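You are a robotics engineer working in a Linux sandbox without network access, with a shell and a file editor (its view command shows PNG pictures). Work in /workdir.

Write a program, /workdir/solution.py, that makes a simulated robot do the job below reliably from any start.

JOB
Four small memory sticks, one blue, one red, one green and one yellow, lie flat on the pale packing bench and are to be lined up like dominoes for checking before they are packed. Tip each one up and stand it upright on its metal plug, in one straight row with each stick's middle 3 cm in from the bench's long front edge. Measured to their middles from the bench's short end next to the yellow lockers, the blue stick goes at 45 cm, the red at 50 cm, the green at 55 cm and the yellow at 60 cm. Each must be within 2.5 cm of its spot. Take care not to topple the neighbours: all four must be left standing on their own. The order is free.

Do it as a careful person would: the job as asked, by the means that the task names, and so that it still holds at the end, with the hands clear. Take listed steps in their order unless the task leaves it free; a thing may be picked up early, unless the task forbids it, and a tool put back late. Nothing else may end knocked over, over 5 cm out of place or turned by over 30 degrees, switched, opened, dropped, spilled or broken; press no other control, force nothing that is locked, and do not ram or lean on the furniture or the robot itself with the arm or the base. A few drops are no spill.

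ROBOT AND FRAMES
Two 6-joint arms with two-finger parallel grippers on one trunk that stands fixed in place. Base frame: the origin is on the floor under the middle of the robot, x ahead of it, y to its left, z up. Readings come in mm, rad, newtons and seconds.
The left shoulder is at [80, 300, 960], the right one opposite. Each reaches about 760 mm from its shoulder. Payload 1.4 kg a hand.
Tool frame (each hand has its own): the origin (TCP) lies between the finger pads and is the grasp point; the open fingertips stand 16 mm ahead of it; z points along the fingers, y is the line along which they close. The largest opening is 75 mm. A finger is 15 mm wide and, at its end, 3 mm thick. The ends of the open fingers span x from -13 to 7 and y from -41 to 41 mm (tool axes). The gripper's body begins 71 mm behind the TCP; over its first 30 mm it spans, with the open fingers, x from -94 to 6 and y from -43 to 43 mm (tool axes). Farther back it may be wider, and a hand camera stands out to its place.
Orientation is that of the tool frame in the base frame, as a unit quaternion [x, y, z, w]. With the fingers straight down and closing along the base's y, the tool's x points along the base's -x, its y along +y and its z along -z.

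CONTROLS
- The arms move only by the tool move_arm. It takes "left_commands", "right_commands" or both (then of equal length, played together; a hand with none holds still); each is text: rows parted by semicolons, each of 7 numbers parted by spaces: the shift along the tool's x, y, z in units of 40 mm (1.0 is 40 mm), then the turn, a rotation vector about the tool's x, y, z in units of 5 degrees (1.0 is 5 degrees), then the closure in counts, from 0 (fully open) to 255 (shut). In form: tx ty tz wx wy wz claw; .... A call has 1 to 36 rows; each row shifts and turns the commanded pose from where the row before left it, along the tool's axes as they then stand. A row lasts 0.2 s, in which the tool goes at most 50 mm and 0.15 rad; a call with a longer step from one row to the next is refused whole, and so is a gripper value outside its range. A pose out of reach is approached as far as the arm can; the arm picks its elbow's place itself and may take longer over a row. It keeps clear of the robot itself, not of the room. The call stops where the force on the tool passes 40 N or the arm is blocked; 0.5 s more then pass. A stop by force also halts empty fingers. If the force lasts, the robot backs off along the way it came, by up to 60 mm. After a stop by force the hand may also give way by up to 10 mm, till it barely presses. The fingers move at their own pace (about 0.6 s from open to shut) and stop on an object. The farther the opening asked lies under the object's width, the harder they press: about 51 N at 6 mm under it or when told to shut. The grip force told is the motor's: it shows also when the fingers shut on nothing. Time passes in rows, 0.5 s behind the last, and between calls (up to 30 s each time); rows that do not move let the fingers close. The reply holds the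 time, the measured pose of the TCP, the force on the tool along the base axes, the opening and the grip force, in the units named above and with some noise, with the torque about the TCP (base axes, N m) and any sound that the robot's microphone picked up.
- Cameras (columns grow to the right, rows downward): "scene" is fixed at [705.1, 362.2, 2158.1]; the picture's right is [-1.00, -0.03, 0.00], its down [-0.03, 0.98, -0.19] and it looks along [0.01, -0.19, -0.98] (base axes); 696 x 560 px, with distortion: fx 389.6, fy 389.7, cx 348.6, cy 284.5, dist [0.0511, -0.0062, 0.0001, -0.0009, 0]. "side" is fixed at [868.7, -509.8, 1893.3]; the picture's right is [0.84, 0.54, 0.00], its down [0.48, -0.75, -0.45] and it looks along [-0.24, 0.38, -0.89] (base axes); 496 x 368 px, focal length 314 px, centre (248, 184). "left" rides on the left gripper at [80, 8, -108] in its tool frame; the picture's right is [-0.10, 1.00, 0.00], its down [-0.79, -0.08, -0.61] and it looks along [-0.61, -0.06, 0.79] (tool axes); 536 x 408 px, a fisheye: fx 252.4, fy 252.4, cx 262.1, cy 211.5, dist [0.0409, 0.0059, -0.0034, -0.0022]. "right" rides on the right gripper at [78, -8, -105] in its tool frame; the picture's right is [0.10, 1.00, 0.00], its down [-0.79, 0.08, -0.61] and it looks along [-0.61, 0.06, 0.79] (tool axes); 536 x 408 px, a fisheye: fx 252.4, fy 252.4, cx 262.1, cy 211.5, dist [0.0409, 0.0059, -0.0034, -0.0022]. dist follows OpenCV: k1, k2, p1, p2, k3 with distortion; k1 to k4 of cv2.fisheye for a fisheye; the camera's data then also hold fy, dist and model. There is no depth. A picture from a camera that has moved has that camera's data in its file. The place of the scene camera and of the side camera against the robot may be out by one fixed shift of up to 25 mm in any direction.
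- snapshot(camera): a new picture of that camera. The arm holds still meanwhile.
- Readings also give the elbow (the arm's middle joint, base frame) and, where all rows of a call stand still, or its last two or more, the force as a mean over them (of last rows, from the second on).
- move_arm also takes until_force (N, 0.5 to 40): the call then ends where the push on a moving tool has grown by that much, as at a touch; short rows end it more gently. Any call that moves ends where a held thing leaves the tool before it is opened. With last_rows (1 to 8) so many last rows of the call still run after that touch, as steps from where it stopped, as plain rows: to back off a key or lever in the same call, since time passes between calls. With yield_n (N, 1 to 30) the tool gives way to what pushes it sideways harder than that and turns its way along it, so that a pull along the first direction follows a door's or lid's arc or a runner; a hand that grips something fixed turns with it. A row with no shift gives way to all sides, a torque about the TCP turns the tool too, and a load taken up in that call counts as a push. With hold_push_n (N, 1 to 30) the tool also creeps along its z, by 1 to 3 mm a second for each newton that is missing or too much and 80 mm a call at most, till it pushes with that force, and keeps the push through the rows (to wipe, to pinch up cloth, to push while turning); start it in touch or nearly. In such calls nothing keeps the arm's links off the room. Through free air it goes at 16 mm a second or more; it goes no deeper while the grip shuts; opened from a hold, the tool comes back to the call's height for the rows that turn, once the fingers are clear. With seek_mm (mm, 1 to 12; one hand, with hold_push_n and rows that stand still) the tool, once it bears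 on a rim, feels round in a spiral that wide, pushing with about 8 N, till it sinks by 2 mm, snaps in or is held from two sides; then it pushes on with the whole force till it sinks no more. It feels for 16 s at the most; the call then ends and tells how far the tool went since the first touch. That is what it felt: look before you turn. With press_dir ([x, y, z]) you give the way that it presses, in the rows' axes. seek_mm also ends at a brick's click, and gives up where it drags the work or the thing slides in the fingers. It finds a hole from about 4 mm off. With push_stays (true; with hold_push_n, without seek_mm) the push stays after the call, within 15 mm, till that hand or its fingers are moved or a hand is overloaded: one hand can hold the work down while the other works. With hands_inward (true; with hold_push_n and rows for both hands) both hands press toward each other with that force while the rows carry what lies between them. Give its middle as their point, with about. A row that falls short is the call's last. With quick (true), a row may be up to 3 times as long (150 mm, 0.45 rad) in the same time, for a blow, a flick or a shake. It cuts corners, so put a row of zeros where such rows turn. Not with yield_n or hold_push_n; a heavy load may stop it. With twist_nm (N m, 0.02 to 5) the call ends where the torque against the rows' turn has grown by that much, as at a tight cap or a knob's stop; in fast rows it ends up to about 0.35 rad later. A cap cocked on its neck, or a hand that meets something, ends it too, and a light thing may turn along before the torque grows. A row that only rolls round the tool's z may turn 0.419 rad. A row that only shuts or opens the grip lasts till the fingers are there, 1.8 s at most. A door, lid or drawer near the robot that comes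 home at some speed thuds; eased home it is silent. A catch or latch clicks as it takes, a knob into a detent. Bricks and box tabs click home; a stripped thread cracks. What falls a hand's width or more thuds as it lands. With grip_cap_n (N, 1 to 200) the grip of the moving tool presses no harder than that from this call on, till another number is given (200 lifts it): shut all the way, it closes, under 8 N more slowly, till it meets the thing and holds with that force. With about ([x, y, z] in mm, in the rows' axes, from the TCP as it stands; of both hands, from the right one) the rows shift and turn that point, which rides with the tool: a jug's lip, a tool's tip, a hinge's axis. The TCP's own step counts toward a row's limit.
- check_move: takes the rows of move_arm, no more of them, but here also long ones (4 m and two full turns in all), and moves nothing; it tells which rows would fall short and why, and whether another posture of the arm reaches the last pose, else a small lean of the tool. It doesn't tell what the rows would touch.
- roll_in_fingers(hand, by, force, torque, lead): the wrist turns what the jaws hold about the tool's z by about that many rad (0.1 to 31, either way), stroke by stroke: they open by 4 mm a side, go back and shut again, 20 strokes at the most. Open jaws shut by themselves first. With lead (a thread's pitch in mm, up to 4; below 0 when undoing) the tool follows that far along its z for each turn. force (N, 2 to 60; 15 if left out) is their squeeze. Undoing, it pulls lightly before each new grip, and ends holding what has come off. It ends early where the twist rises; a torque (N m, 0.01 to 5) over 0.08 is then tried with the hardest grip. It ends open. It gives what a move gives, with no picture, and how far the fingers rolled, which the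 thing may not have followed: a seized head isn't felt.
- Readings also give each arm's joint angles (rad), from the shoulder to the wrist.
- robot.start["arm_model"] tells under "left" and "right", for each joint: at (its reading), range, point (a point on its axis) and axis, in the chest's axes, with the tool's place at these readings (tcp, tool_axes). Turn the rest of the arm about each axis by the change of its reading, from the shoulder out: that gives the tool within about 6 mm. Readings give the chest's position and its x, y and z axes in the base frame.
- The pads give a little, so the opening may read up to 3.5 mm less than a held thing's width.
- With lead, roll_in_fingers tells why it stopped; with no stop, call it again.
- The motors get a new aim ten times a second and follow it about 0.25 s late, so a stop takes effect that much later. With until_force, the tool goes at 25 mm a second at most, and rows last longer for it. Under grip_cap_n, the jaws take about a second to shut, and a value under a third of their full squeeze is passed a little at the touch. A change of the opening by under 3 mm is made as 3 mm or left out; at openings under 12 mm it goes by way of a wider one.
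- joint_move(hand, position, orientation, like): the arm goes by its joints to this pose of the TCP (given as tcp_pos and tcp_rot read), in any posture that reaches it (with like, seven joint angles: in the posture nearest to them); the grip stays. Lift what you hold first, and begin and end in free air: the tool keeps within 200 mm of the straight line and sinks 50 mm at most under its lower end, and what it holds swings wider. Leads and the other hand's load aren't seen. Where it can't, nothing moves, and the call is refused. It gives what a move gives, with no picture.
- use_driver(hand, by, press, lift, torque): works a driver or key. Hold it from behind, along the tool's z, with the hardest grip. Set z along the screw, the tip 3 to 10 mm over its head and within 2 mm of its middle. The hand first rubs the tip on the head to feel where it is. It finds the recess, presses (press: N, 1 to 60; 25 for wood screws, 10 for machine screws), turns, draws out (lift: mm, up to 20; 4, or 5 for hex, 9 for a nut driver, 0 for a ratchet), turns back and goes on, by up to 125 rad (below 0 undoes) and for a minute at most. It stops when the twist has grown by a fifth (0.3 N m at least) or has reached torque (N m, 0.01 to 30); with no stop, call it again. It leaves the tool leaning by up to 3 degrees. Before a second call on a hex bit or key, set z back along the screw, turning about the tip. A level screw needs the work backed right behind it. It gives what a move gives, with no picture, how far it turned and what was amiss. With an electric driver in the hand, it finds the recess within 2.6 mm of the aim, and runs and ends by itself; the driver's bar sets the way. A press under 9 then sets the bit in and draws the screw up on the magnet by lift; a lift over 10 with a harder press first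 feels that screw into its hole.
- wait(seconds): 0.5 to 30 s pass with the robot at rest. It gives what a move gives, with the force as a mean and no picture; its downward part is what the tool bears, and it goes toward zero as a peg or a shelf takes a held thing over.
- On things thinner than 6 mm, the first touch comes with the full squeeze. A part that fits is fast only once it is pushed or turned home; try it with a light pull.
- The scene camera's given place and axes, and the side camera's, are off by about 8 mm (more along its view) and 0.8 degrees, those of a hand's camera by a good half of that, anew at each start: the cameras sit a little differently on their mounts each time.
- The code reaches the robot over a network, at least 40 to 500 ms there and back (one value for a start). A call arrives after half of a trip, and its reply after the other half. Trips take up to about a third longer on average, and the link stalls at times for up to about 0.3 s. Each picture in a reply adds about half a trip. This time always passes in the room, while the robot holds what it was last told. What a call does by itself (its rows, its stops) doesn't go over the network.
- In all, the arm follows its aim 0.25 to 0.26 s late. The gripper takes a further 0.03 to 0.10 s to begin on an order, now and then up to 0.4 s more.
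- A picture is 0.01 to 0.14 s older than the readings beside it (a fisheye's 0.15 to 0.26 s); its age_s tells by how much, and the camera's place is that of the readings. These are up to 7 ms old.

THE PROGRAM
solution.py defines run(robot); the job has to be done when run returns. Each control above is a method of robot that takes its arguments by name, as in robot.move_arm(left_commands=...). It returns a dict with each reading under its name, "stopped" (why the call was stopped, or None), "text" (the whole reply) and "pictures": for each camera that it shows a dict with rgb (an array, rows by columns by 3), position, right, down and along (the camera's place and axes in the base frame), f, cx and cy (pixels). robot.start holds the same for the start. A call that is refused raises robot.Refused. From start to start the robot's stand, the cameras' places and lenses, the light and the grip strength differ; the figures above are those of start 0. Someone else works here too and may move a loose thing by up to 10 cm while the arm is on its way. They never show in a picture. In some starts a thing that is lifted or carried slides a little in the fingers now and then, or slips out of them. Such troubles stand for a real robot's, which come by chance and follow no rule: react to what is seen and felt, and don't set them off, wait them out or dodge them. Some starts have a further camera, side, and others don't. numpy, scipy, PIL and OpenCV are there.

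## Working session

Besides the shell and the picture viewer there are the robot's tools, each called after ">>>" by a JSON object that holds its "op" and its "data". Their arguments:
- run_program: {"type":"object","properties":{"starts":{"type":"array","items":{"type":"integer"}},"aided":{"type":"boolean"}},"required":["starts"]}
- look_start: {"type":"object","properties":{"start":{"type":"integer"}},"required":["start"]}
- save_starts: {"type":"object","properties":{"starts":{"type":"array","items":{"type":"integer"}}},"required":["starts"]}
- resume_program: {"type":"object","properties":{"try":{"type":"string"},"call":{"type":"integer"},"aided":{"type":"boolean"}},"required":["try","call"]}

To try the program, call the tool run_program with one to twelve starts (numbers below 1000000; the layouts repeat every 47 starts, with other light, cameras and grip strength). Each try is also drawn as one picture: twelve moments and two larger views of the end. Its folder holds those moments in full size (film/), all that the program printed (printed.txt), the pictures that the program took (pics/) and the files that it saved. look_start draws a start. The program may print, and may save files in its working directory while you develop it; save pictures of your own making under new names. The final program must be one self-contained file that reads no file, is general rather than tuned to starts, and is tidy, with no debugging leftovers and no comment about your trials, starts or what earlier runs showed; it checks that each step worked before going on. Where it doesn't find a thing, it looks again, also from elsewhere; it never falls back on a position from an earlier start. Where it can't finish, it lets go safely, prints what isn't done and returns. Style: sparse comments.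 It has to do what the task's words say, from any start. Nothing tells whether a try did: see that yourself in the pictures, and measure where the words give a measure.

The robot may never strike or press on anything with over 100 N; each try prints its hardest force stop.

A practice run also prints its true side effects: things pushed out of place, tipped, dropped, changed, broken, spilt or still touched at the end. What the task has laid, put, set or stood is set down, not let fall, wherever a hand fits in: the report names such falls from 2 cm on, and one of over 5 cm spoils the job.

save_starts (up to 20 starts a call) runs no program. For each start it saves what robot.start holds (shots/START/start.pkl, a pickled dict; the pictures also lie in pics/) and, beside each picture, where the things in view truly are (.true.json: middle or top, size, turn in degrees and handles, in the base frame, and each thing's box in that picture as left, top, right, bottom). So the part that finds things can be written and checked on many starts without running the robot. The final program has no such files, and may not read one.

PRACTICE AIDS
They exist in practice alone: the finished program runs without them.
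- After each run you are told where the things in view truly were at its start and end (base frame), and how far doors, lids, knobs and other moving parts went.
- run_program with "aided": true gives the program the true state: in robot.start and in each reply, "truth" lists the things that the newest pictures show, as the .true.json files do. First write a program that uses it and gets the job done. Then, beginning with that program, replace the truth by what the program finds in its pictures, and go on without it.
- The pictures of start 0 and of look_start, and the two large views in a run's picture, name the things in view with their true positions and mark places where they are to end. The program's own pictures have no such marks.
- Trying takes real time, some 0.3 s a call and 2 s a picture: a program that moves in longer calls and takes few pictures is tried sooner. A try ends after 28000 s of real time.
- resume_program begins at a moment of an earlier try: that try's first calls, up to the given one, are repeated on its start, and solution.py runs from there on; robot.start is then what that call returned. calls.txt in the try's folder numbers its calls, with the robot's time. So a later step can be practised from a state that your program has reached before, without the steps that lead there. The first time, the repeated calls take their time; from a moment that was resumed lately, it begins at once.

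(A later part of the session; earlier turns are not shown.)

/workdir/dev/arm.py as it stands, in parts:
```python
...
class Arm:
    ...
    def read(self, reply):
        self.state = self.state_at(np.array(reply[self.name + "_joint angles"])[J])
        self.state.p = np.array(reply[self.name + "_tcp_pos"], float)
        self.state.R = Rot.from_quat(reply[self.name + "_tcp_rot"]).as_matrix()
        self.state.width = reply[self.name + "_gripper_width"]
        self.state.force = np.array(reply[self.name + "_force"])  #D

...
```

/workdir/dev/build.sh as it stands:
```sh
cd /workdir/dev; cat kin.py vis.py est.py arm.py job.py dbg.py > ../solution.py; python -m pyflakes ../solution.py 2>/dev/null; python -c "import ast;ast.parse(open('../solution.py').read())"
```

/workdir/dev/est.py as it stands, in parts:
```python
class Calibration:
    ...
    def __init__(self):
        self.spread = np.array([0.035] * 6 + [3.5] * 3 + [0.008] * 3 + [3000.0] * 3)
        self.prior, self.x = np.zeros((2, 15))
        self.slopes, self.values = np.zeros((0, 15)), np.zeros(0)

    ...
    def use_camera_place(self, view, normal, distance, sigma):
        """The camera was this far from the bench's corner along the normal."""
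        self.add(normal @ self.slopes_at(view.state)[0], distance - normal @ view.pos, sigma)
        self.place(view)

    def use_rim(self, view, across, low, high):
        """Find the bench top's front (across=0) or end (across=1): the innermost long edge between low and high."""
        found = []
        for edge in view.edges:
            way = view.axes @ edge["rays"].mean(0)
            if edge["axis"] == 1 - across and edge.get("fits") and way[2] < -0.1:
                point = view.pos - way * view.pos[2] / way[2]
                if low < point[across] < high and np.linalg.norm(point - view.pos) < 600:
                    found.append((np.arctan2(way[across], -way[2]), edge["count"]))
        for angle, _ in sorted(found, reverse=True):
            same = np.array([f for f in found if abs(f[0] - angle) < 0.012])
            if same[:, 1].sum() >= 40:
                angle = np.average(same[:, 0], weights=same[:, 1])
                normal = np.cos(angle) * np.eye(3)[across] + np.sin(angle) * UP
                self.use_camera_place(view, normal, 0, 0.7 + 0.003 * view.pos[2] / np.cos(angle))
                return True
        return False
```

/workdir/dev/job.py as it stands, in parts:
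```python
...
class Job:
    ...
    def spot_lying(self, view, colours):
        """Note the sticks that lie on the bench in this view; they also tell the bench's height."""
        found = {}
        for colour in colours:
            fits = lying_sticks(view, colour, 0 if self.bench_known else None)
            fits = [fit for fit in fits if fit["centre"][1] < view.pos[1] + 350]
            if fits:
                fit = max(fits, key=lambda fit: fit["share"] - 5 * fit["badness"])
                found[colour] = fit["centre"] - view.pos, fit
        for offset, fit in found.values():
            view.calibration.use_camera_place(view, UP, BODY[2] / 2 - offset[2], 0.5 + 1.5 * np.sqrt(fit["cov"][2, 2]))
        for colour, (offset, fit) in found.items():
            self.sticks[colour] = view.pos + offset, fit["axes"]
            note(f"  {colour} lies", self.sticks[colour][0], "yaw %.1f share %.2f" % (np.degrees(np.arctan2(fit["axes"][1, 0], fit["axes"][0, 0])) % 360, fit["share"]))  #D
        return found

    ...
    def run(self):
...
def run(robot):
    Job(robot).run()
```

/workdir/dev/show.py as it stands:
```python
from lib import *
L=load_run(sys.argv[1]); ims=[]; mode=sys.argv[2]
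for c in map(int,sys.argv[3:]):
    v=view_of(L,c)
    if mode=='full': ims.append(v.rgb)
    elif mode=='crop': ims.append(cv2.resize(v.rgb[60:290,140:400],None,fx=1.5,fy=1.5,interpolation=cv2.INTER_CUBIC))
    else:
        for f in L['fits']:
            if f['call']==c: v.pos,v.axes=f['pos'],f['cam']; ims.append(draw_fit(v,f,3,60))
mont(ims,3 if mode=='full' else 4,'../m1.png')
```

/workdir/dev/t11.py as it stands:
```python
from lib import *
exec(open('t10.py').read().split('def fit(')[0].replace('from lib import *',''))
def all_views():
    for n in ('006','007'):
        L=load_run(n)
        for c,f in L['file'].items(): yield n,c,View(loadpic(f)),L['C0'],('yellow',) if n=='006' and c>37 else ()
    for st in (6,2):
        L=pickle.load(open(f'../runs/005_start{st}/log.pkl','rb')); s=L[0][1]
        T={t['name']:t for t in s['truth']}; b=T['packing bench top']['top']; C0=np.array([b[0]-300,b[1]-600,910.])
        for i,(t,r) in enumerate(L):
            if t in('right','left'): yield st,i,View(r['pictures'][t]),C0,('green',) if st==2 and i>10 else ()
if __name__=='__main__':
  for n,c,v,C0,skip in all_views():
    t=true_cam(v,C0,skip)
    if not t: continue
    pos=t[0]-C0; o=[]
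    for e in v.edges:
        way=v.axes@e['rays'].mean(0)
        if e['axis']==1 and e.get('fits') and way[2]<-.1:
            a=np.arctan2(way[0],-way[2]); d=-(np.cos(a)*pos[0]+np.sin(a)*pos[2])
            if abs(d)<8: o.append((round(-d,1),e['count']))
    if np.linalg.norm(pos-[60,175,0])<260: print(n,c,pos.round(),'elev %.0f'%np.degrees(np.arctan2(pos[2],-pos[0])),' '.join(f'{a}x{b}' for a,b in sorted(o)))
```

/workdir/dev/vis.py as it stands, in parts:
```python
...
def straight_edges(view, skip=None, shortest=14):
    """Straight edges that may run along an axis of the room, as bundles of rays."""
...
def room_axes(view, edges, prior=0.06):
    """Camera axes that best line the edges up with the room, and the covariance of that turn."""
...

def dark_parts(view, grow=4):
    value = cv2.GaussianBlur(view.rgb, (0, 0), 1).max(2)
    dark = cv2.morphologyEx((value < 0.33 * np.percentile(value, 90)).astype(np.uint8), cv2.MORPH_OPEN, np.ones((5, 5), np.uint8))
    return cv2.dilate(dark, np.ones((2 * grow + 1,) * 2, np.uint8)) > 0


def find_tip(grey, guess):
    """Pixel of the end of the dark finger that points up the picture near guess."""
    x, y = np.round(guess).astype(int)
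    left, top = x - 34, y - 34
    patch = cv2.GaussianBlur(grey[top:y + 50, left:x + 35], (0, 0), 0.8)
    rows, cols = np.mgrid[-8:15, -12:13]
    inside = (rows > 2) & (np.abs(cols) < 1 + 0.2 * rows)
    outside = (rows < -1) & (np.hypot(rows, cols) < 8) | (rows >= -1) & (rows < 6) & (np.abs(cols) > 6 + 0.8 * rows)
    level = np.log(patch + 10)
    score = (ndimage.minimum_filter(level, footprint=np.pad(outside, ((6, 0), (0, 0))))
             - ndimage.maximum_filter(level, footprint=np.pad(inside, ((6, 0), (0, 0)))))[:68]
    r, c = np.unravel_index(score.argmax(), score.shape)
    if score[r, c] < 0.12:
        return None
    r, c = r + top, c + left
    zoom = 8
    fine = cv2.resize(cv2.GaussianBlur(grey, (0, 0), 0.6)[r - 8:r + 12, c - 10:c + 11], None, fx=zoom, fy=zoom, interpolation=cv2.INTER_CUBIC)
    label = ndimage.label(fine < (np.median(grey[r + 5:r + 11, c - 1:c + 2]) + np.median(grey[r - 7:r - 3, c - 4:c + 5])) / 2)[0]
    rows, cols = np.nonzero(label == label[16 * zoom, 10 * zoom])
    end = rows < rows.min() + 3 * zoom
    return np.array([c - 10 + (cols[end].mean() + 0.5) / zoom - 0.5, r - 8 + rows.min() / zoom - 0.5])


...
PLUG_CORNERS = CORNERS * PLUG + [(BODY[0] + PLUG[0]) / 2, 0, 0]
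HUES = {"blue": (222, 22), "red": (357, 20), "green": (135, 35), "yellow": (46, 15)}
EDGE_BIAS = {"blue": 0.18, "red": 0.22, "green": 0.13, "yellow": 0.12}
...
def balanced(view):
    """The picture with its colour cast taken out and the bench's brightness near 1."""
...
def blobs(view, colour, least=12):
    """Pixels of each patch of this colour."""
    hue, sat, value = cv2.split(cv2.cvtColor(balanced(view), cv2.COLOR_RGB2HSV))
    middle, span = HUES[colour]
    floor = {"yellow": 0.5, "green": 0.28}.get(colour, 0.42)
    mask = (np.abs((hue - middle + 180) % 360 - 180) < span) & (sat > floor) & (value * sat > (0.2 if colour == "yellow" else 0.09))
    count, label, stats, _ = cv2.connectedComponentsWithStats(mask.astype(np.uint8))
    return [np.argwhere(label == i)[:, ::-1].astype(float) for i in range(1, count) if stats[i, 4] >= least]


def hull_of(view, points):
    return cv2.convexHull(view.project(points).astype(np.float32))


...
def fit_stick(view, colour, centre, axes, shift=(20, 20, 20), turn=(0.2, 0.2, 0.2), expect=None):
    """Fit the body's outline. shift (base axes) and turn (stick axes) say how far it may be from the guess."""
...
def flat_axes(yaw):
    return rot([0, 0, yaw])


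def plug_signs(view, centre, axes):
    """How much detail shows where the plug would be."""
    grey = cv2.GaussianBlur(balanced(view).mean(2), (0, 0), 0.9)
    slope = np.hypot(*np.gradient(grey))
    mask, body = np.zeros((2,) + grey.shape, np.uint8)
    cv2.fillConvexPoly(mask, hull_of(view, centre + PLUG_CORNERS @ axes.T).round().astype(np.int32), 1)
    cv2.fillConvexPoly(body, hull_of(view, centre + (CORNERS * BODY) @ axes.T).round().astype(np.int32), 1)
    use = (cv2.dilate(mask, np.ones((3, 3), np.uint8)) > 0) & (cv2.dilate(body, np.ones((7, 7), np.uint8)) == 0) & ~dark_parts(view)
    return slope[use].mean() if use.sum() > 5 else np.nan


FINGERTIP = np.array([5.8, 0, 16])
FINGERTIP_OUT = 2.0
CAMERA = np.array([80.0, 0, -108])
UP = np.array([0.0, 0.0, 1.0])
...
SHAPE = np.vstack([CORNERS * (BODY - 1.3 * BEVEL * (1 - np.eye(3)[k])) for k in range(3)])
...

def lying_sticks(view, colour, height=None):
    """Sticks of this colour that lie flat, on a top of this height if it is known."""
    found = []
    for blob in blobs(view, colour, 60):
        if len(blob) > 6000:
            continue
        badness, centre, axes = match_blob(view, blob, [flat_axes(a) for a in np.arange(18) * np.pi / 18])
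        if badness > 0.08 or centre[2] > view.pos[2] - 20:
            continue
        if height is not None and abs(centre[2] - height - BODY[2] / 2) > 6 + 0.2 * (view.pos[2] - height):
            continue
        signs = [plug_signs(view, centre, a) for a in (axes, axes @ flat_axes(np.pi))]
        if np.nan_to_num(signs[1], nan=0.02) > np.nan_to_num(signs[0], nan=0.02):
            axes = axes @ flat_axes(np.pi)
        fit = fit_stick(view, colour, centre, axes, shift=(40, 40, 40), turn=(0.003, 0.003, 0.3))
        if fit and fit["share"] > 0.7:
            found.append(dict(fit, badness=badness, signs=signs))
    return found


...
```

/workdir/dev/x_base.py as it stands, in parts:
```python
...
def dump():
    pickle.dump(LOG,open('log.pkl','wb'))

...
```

```bash
cd /workdir/dev; python - <<'E'
s=open('est.py').read()
s=s.replace("""        for angle, _ in sorted(found, reverse=True):
            same = np.array([f for f in found if abs(f[0] - angle) < 0.012])
            if same[:, 1].sum() >= 40:
                angle = np.average(same[:, 0], weights=same[:, 1])
                normal = np.cos(angle) * np.eye(3)[across] + np.sin(angle) * UP
                self.use_camera_place(view, normal, 0, 0.7 + 0.003 * view.pos[2] / np.cos(angle))
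                return True
        return False
""","""        if not found:
            return False
        angles, counts = np.array(found).T
        apart = np.abs(angles - angles[:, None])
        lengths = (apart < 0.006) @ counts
        if lengths.max() < 40:
            return False
        inner = np.where(lengths >= 40, angles, -np.inf).argmax()
        distance = view.pos[2] / np.cos(angles[inner])
        same = apart[np.where(apart[inner] * distance < 1.5 * CHAMFER, lengths, 0).argmax()] < 0.006
        angle = np.average(angles[same], weights=counts[same])
        normal = np.cos(angle) * np.eye(3)[across] + np.sin(angle) * UP
        self.use_camera_place(view, normal, CHAMFER * (normal[1] if across else -normal[2]), 0.7 + 0.003 * distance)
        return True
""").replace("[3.5] * 3","[5.0] * 3")
open('est.py','w').write(s)
s=open('vis.py').read()
s=s.replace("CAMERA = np","CHAMFER = 2.8\nCAMERA = np")
a=s.index("def plug_signs"); b=s.index("FINGERTIP = np")
s=s[:a]+'''def plug_signs(view, centre, axes):
    """Evidence, positive or negative, for a plug at this end: crisp edges where its outline would run."""
    grey = cv2.GaussianBlur(np.log(balanced(view).mean(2) + 0.1), (0, 0), 0.8)
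    crisp = cv2.dilate(np.hypot(*np.gradient(grey - cv2.GaussianBlur(grey, (0, 0), 3))), np.ones((3, 3), np.uint8))
    rim, body = np.zeros((2,) + grey.shape, np.uint8)
    cv2.polylines(rim, [hull_of(view, centre + PLUG_CORNERS @ axes.T).round().astype(np.int32)], True, 1)
    cv2.fillConvexPoly(body, hull_of(view, centre + SHAPE @ axes.T).round().astype(np.int32), 1)
    use = (rim > 0) & (cv2.dilate(body, np.ones((7, 7), np.uint8)) == 0) & ~dark_parts(view)
    return (np.minimum(crisp[use], 0.05) - 0.025).sum()


'''+s[b:]
s=s.replace("""        signs = [plug_signs(view, centre, a) for a in (axes, axes @ flat_axes(np.pi))]
        if np.nan_to_num(signs[1], nan=0.02) > np.nan_to_num(signs[0], nan=0.02):
            axes = axes @ flat_axes(np.pi)
        fit = fit_stick(view, colour, centre, axes, shift=(40, 40, 40), turn=(0.003, 0.003, 0.3))
        if fit and fit["share"] > 0.7:
            found.append(dict(fit, badness=badness, signs=signs))
""","""        fits = [fit_stick(view, colour, centre, axes @ flat_axes(turn), shift=(40, 40, 40), turn=(0.003, 0.003, 0.3)) for turn in (0, np.pi)]
        fits = [dict(fit, badness=badness, plug=plug_signs(view, fit["centre"], fit["axes"])) for fit in fits if fit and fit["share"] > 0.6]
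        if fits:
            found.append(max(fits, key=lambda fit: fit["plug"]))
            found[-1]["all"] = [round(float(fit["plug"]), 2) for fit in fits]  #D
""")
open('vis.py','w').write(s)
E
cat > t12.py <<'E'
from t11 import *
rows=[]
for n,c,v,C0,skip in all_views():
    v.edges=straight_edges(v,dark_parts(v)); v.axes,C=room_axes(v,v.edges); o=[]
    for k,col in enumerate(HUES):
        for f in lying_sticks(v,col,910):
            r=np.linalg.norm(f['centre']-v.pos); yaw=np.degrees(np.arctan2(f['axes'][1,0],f['axes'][0,0]))%360
            rows.append((n,c,col,round(r),round(yaw),sorted(f['all'])[::-1],(f['centre']-C0).round(),round(f['share'],2),round(f['badness'],3)))
pickle.dump(rows,open('rows.pkl','wb'))
good=[r for r in rows if abs(r[4]-200)<10]
print(len(rows),len(good)); m=np.array([r[5][0]-r[5][-1] for r in good]); print(np.percentile(m,[0,2,10,50]),np.percentile([r[5][0] for r in good],[0,2,10,50]),np.percentile([r[7] for r in good],[0,2,10,50]),np.percentile([r[8] for r in good],[50,90,98,100]))
for r in rows:
    if abs(r[4]-200)>=10 or r[5][0]-r[5][-1]<.25: print(*r)
E
python t12.py
```

```text
254 232
[0.01 0.04 0.2  0.52] [-0.02  0.    0.19  0.35] [0.72 0.89 0.96 1.  ] [0.02 0.05 0.06 0.07]
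006 5 red 325 200 [0.29, 0.09] [ 79. 154.  -2.] 1.0 0.028
006 11 red 376 88 [-0.03, -0.07] [ 87. 859.  35.] 0.79 0.049
006 11 green 453 200 [0.0, -0.03] [ 61. 191.   6.] 0.97 0.055
006 13 red 334 49 [0.0, 0.0] [113. 783.  13.] 1.0 0.038
006 15 red 335 48 [0.0, 0.0] [114. 783.  15.] 0.9 0.042
007 5 green 331 200 [0.3, 0.08] [ 79. 203.  -2.] 1.0 0.031
007 11 red 395 89 [-0.03, -0.03] [ 90. 863.  35.] 0.84 0.052
007 15 red 356 50 [0.0, 0.0] [118. 788.  14.] 1.0 0.038
6 8 green 240 20 [-0.01, -0.12] [ 69. 199.   2.] 0.87 0.024
6 10 red 288 200 [0.34, 0.1] [ 70. 145.  -1.] 1.0 0.022
6 10 green 285 200 [0.25, 0.14] [ 70. 195.  -1.] 1.0 0.027
6 14 blue 482 200 [0.2, 0.1] [59. 93. -2.] 1.0 0.05
6 14 red 435 200 [0.33, 0.13] [ 59. 148.  -1.] 0.97 0.045
6 15 blue 446 198 [0.28, 0.11] [60. 89. -3.] 1.0 0.046
6 23 blue 497 200 [0.23, 0.07] [69. 86. -4.] 1.0 0.058
6 23 red 440 199 [0.23, 0.03] [ 65. 147.   1.] 1.0 0.049
6 24 red 522 198 [0.18, 0.08] [ 70. 137.  -2.] 1.0 0.048
6 25 red 425 52 [0.0] [117. 791.  11.] 0.93 0.068
6 25 red 415 59 [0.0] [ 66. 815.  25.] 0.88 0.062
6 25 green 343 14 [0.01, 0.0] [ 72. 184.   2.] 0.88 0.04
6 26 red 269 54 [0.0, 0.0] [ 20. 796.  21.] 0.92 0.044
6 27 red 573 191 [0.15, 0.05] [ 90.  89. -12.] 0.78 0.053
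6 27 green 497 198 [0.2, 0.09] [ 79. 168.  -6.] 0.78 0.052
6 27 yellow 386 214 [0.3, -0.14] [ 47. 276.  10.] 0.72 0.03
6 28 red 514 74 [0.0] [113. 912.  11.] 0.71 0.06
6 29 blue 590 195 [0.2, 0.09] [ 98.  27. -12.] 1.0 0.064
6 29 red 495 194 [0.22, 0.21] [ 76. 123.  -1.] 0.84 0.044
6 29 green 445 197 [0.25, 0.03] [ 74. 181.  -0.] 0.9 0.041
6 31 red 396 48 [0.0] [119. 795.  10.] 1.0 0.04
6 31 red 380 62 [0.0, 0.0] [ 61. 821.  27.] 0.83 0.056
6 31 yellow 333 199 [0.0, -0.17] [ 65. 246.   3.] 0.88 0.029
2 7 green 231 200 [0.25, 0.06] [ 59. 201.   2.] 1.0 0.021
2 8 green 237 200 [-0.02, -0.06] [ 64. 205.   2.] 1.0 0.023
2 9 blue 229 200 [-0.02, -0.26] [ 60. 102.   1.] 1.0 0.016
2 9 yellow 257 200 [0.18, -0.03] [ 60. 252.   1.] 1.0 0.022
2 10 red 280 200 [0.34, 0.17] [ 64. 153.   1.] 1.0 0.028
2 10 green 279 200 [0.35, 0.17] [ 65. 203.   1.] 1.0 0.037
2 14 blue 482 200 [0.23, 0.19] [62. 90.  5.] 1.0 0.059
2 14 red 430 200 [0.35, 0.12] [ 59. 148.   8.] 1.0 0.031
2 15 blue 450 198 [0.3, 0.14] [64. 84.  3.] 1.0 0.05
2 17 blue 410 199 [0.28, 0.1] [61. 90.  6.] 1.0 0.05
2 19 blue 378 199 [0.33, 0.13] [62. 86.  5.] 1.0 0.042
2 25 red 386 55 [0.0] [114. 773.   9.] 1.0 0.058
2 26 red 312 37 [0.0, 0.0] [135. 793.   3.] 1.0 0.039
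2 26 red 255 74 [0.0, -0.17] [ 52. 803.  27.] 0.67 0.054
2 26 green 468 20 [0.17, 0.0] [134. 211.   0.] 0.97 0.034
2 27 blue 598 208 [0.18, 0.15] [ 74.  47. -10.] 1.0 0.065
2 27 red 524 194 [0.23, 0.01] [ 66. 123.  -4.] 0.96 0.041
2 28 red 418 81 [0.0] [ 87. 827.  26.] 0.77 0.072
2 29 blue 540 200 [0.23, 0.19] [75. 65. -7.] 1.0 0.053
2 30 red 429 83 [0.0] [ 82. 827.  30.] 0.7 0.063
2 31 red 377 50 [0.0, 0.0] [129. 791.   4.] 1.0 0.037
2 31 yellow 325 20 [0.09, 0.0] [ 62. 244.   3.] 0.93 0.036
```

```bash
cd /workdir/dev; python - <<'E'
s=open('vis.py').read()
a=s.index("def dark_parts"); b=s.index("def find_tip")
s=s[:a]+'''def dark_parts(view, grow=4):
    """Where the hands and other large, dark and colourless things are."""
    if not hasattr(view, "dark"):
        rgb = cv2.GaussianBlur(view.rgb, (0, 0), 1).astype(np.float32)
        value = rgb.max(2)
        dark = (value < 0.33 * np.percentile(value, 90)) & (value - rgb.min(2) < 8 + 0.35 * value)
        _, label, stats, _ = cv2.connectedComponentsWithStats(cv2.morphologyEx(dark.astype(np.uint8), cv2.MORPH_OPEN, np.ones((3, 3), np.uint8)))
        view.dark = ((label > 0) & (stats[label, 4] > 700)).astype(np.uint8)
    return cv2.dilate(view.dark, np.ones((2 * grow + 1,) * 2, np.uint8)) > 0


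'''+s[b:]
s=s.replace("def lying_sticks(view, colour, height=None):","def lying_sticks(view, colour, height=None, known=None):")
s=s.replace("""        if fits:
            found.append(max(fits""","""        for fit in fits:
            if known and np.linalg.norm(fit["centre"] - known[0]) < 12 and fit["axes"][:, 0] @ known[1][:, 0] > 0.95:
                fit["plug"] += 0.25
        if fits and max(fit["plug"] for fit in fits) > 0.08:
            found.append(max(fits""")
s=s.replace("""(value * sat > (0.2 if colour == "yellow" else 0.09))""","""(value * sat > (0.13 if colour == "yellow" else 0.06))""").replace('"yellow": (46, 15)','"yellow": (44, 16)')
open('vis.py','w').write(s)
s=open('job.py').read()
s=s.replace("0 if self.bench_known else None)","0 if self.bench_known else None, self.sticks.get(colour))")
open('job.py','w').write(s)
E
python t12.py | awk 'NR<3 || $4<400'; sh build.sh
```

```text
228 225
[0.01 0.07 0.22 0.54] [0.11 0.13 0.2  0.36] [0.67 0.9  0.96 1.  ] [0.02 0.05 0.06 0.07]
006 5 red 325 200 [0.29, 0.09] [ 79. 154.  -2.] 1.0 0.028
007 5 green 331 200 [0.3, 0.08] [ 79. 203.  -2.] 1.0 0.031
6 10 red 288 200 [0.34, 0.1] [ 70. 145.  -1.] 1.0 0.022
6 10 green 285 200 [0.25, 0.14] [ 70. 195.  -1.] 1.0 0.027
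2 7 green 231 200 [0.25, 0.06] [ 59. 201.   2.] 1.0 0.021
2 9 yellow 257 200 [0.18, -0.03] [ 60. 252.   1.] 1.0 0.023
2 10 red 280 200 [0.34, 0.17] [ 64. 153.   1.] 1.0 0.028
2 10 green 279 200 [0.35, 0.17] [ 65. 204.   1.] 1.0 0.028
2 19 blue 378 199 [0.33, 0.13] [62. 86.  5.] 1.0 0.042
2 31 yellow 324 20 [0.09, 0.0] [ 62. 244.   3.] 0.93 0.036
```

>>> {"op": "run_program", "data": {"starts": [0], "aided": true}}

```text
start 0: the program ran to its end; ended at 127 s after 117 calls; force stops 0; side effects: none; picture: runs/008_start0/film.png
truly, at the start (base frame, mm): yellow memory stick middle [534.0, -151.0, 914.0], turned 110.0 degrees; packing bench top top [780.0, 200.0, 910.0], turned 90.0 degrees; green memory stick middle [534.0, -201.0, 914.0], turned 110.0 degrees; red memory stick middle [534.0, -251.0, 914.0], turned 110.0 degrees; blue memory stick middle [534.0, -301.0, 914.0], turned 110.0 degrees; marker pen middle [600.0, 450.0, 919.0], turned 90.0 degrees; packing list middle [650.0, 650.0, 910.0], its own corners [[761.0, 585.0, 910.0], [748.0, 733.0, 910.0], [539.0, 715.0, 911.0], [552.0, 567.0, 911.0]], 100% lying open
truly, at the end (base frame, mm): yellow memory stick middle [509.0, 190.0, 936.0], turned -178.0 degrees; packing bench top top [780.0, 200.0, 910.0], turned 90.0 degrees; green memory stick middle [534.0, -201.0, 914.0], turned 110.0 degrees; red memory stick middle [534.0, -251.0, 914.0], turned 110.0 degrees; blue memory stick middle [534.0, -301.0, 914.0], turned 110.0 degrees; marker pen middle [600.0, 450.0, 919.0], turned 90.0 degrees
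ent call last):
  File "solution.py", line 986, in run
    _run(Spy(robot))
    ~~~~^^^^^^^^^^^^
  File "solution.py", line 952, in run
    Job(robot).run()
    ~~~~~~~~~~~~~~^^
  File "solution.py", line 946, in run
    self.pick(colour)
    ~~~~~~~~~^^^^^^^^
  File "solution.py", line 824, in pick
    raise Trouble(f"the {colour} stick is no longer in view")
<run_path>.Trouble: the green stick is no longer in view
```

```bash
cd /workdir; sed -n '/== yellow/,$p' runs/008_start0/notes.txt | grep -v "travel" | cut -c1-170
```

```text
16 == yellow
17    right go [ 17.5 241.8  62.8] miss [-2.9 -2.1  0.9] [ 0.2 -0.  -0.1] tries 0
18   look right rims [True, True] moved [-0.1 -0.6  0.4]
18   yellow lies [ 61.9 254.4   3.3] yaw 199.7 share 1.00
20    right go [ 46.1 248.6  30.5] miss [-0.2 -0.2  0.1] [ 0.1  0.2 -0.1] tries 1
21   look right rims [True, True] moved [-0.3  0.2 -0.3]
21   yellow lies [ 61.4 253.    4.3] yaw 200.3 share 0.94
23    right go [ 46.9 248.1  17.9] miss [1.1 0.9 0.5] [ 0.1 -0.5  0.2] tries 2
24   look right rims [True, True] moved [-0.1  0.  -0.1]
24   yellow lies [ 62.6 253.6   3.8] yaw 199.9 share 0.96
24   grasp off [ 0.4 -0.6  1.1]
25   width 17.1
26    right go [ 46.3 248.4  37.6] miss [-0.6  0.2 -5.6] [-0.4  0.8  0. ] tries 0
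26   meeting [ 60. 280.  40.] [-0.5 -0.8 -0.3] ease 22.6
27    right go [ 50.9 261.2  48.9] miss [-1.2  0.5  1.9] [-0.3 -0.1 -0.2] tries 0
28   look right rims [True, False] moved [ 1.4 -0.4 -0.4]
29    left go [ 49.1 337.3  72.7] miss [-1.5  1.4  2.8] [ 0.4 -0.4  0.1] tries 0
30   look left rims [True, True] moved [-2.   0.8 -0. ]
30   yellow near: (array([ 1.9, -2.8, -0.8]), array([-0.5, -0.7,  0. ]), 40, np.float64(0.75))
36    left go [ 56.3 313.6  53.9] miss [ 0.9  1.1 -3.1] [0.1 0.2 0.2] tries 4
37    moving [ 0.4 -0.4 -0.5]
39   look left rims [True, True] moved [ 0.1  0.5 -0.2]
39   yellow near: (array([3.3, 7.3, 1.8]), array([ 0.1,  0.2, -0.1]), 55, np.float64(0.89))
45    left go [ 63.8 288.3  37.7] miss [-2.6  1.2 -8.4] [0.7 1.1 0.2] tries 4
46   look left rims [True, True] moved [ 0.4  0.5 -0. ]
46   yellow near: (array([ 1.3, -2.6,  0.1]), array([ 1. , -0.7,  0.1]), 55, np.float64(0.73))
46   grasp off [ 0.7 -8.3 -2.5]
47    moving [ 0.8 -0.5 -1.2]
49   look right rims [True, False] moved [ 0.9 -0.2 -0.2]
50   width 8.1
52    right go [ 39.6 216.7  67.1] miss [  0.3   0.5 -10.3] [-0.3  1.3 -0.1] tries 0
53   look left rims [True, True] moved [ 0.1  0.2 -0. ]
53   yellow near: (array([ -3.4, -13.7,  -0.3]), array([ 0. ,  0.7, -0.2]), 60, np.float64(0.78))
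53   held left [-11.3  11.4   0.4] width 8.1
54   look right rims [True, False] moved [ 0.5 -0.   0.1]
54   yellow near: None
55    right go [ 41.9 200.4  65.2] miss [ 1.9  0.4 -4.7] [ 0.4  1.1 -0. ] tries 0
56    left go [ 41.6 597.6  55.3] miss [ 0.3 -2.  -6.3] [-0.1  0.9 -0. ] tries 0
57    right go [ 58.8 336.5  72.2] miss [-1.2 -3.5  2.2] [-0.4 -0.3 -0.3] tries 0
58   look left rims [True, False] moved [0.5 0.2 0.6]
58   yellow near: (array([ 3.2, 13.6,  0.4]), array([ 0. ,  0.2, -0.2]), 55, np.float64(0.95))
58   held left [-14.5  -2.3  -0. ] width 8.1
61    left go [ 27.3 599.2  59.2] miss [-0.5 -0.8  0.6] [ 0.3 -0.   0. ] tries 3
62   look left rims [True, False] moved [0.2 0.3 0.5]
62   yellow near: (array([-0.1,  0.6, -0. ]), array([0. , 0. , 1.4]), 56, np.float64(0.97))
62   held left [-14.5  -2.5   0. ] width 8.1
68    left go [ 26.9 600.2  52.1] miss [-0.5  0.2 -2.5] [ 0.   0.4 -0.1] tries 5
69   look left rims [True, False] moved [0.  0.4 0.3]
69   yellow near: (array([ 0.1, -2.9,  0.4]), array([0.2, 0.1, 0.1]), 57, np.float64(0.95))
69   held left [-14.6   0.4  -0.4] width 8.1
69   tilt [ 0.   0.4 -0.3] at [ 26.3 600.5   5.8]
70   look right rims [True, False] moved [-0.3  0.1  0.1]
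70   yellow near: (array([-2.9, -1.6, -2.2]), array([-0. ,  0. , -0.5]), 27, np.float64(0.79))
71    down [ 26.3 600.4   5.8] [-0.7 -1.1 -4.5] [ 1.6 -0.8 -1. ]
72    down [ 26.3 600.1   5.8] [-0.7 -1.4 -3.4] [ 3.  -1.1  1.7]
73    down [ 27.1 600.8   5.9] [ 0.  -0.7 -2. ] [ 2.7 -1.2  1. ]
74   look left rims [True, False] moved [0.  0.2 0.1]
75    down [ 26.7 601.4   4.9] [-0.3 -0.6 -2. ] [ 2.9 -0.8  1.1]
76    down [ 26.  601.2   4.1] [-1.  -0.8 -1.7] [ 2.6 -1.2  0.7]
77    down [ 27.  600.8   4.3] [ 0.  -1.1 -0.2] [ 1.5 -1.7  1.1]
78   look left rims [True, False] moved [-0.   0.3  0.2]
79    down [ 26.3 601.    3.2] [-0.6 -1.4 -0.4] [ 2.1 -1.6  1.3]
80    down [ 27.4 601.2   3.6] [ 0.4 -1.1  1.2] [ 0.3 -1.4  1.6]
81    down [ 27.2 601.5   2.7] [ 0.2 -0.8  1.5] [ 1.5 -0.7  1.7]
82   look left rims [True, False] moved [-0.   0.3  0.1]
83    down [ 27.6 601.9   2.6] [ 0.6 -0.9  2.5] [ 2.8 -2.3  1.9]
84    down [ 27.5 601.8   1.6] [ 0.5 -1.   2.7] [0.5 0.3 1.4]
85    down [ 27.5 601.8   1.5] [ 0.5 -1.   3.8] [-0.5 -0.3  2.2]
86   look left rims [True, False] moved [ 0.2 -0.8 -0.2]
87    down [ 28.3 601.4   1.2] [ 1.  -0.7  4.9] [-0.1 -0.5  0.9]
88    down [ 28.2 601.1   0.2] [ 0.9 -1.   5.1] [ 0.1 -1.   1.7]
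89    down [ 28.3 601.1  -2.2] [ 1.1 -1.   3.9] [-2.3  0.1  1.3]
90   look left rims [True, False] moved [-0.2  0.9  0.3]
91    down [ 27.8 602.1  -2.4] [ 0.7 -0.9  4.6] [-0.1 -1.   2. ]
92    down [ 27.6 602.4  -3.3] [ 0.5 -0.6  4.8] [ 0.  -0.6  1.4]
93    down [ 29.1 602.1  -3.7] [ 1.9 -0.9  5.6] [ 0.3 -0.5  3.4]
94   look left rims [True, False] moved [-0.1  0.7  0.2]
95    down [ 29.5 602.2  -3.5] [ 2.5 -1.4  6.9] [-3.4  1.2  1.8]
96    down [ 30.1 602.1  -3.4] [ 3.  -1.5  8.2] [ 0.3 -0.1  2.5]
97   look left rims [True, False] moved [-0.1  0.7  0.2]
97   yellow near: (array([-0.2,  0.6,  0.2]), array([ 0.1, -0. ,  0.1]), 56, np.float64(0.95))
97   held left [-14.3  -0.1  -0.6] width 8.1
97   tilt [-0.8 -1.5 -0.5] at [ 30.6 602.6  -3. ]
98   sprang [-0.4 -0.4 -1. ]
99   look left rims [True, False] moved [-0.1  0.5  0.1]
99   yellow near: (array([-0.4, -0. ,  0. ]), array([0.5, 0.6, 0.2]), 98, np.float64(0.99))
100    left go [-12.6 601.5  78.8] miss [ 3.7 -1.1 -2.7] [ 0.1 -0.2 -0.3] tries 0
101   look left rims [True, False] moved [-0.   0.3 -0.1]
101   yellow near: (array([-0.2,  3.9,  0.2]), array([-1.5, -0.4,  0. ]), 73, np.float64(0.99))
101   stands [ 34.4 602.4  -2.7]
102    right go [ 20.1 201.3  82.7] miss [-0.   1.2 -7.3] [0.1 0.7 0.4] tries 0
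103    left go [-30.5 452.8 108.9] miss [-0.5  2.8 -1.1] [0.1 0.3 0.5] tries 0
103 == green
104    right go [ 23.3 186.2  63.5] miss [-0.8  0.2  5.6] [-0.  -0.7 -0.2] tries 0
105   look right rims [True, True] moved [-0.1  0.  -0. ]
105   green lies [ 64.5 202.4   1.2] yaw 199.9 share 1.00
107    right go [ 49.7 197.   28.3] miss [ 0.8  0.2 -0.1] [0.1 0.1 0.2] tries 1
108   look right rims [True, True] moved [-0.3 -0.3 -0.1]
108   green lies [ 64.  205.2   3.4] yaw 200.2 share 1.00
114    right go [ 50.  199.7  17.7] miss [1.5 0.3 1.1] [-0.1 -0.5  0. ] tries 5
115    moving [ 0.1 -0.7 -0.4]
117   look right rims [True, True] moved [-0.2 -0.1 -0.1]
117 Traceback (most recent call last):
  File "solution.py", line 986, in run
    _run(Spy(robot))
    ~~~~^^^^^^^^^^^^
  File "solution.py", line 952, in run
    Job(robot).run()
    ~~~~~~~~~~~~~~^^
  File "solution.py", line 946, in run
    self.pick(colour)
    ~~~~~~~~~^^^^^^^^
  File "solution.py", line 824, in pick
    raise Trouble(f"the {colour} stick is no longer in view")
<run_path>.Trouble: the green stick is no longer in view

117 calib [-0.2 -0.3 -0.  -1.4 -0.2 -0.5] [  8.8  -2.3 -11.7] [-487.2  402.8 -909.9] res [0.4 0.8 1.4 3. ]
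117 calib [-0.1  0.1  0.8  0.3 -2.7  0.2] [ 0.7 -3.6  7.5] [-473.3  420.4 -908.5] res [0.3 0.8 1.7 9.1]
```

```bash
cd /workdir/dev; python show.py 008 fit 30 39 46 53 58 69 97 99 101 54 70; cp ../m1.png ../m2.png; python show.py 008 full 46 49 69 70 101 117
```

```text
(no output)
```

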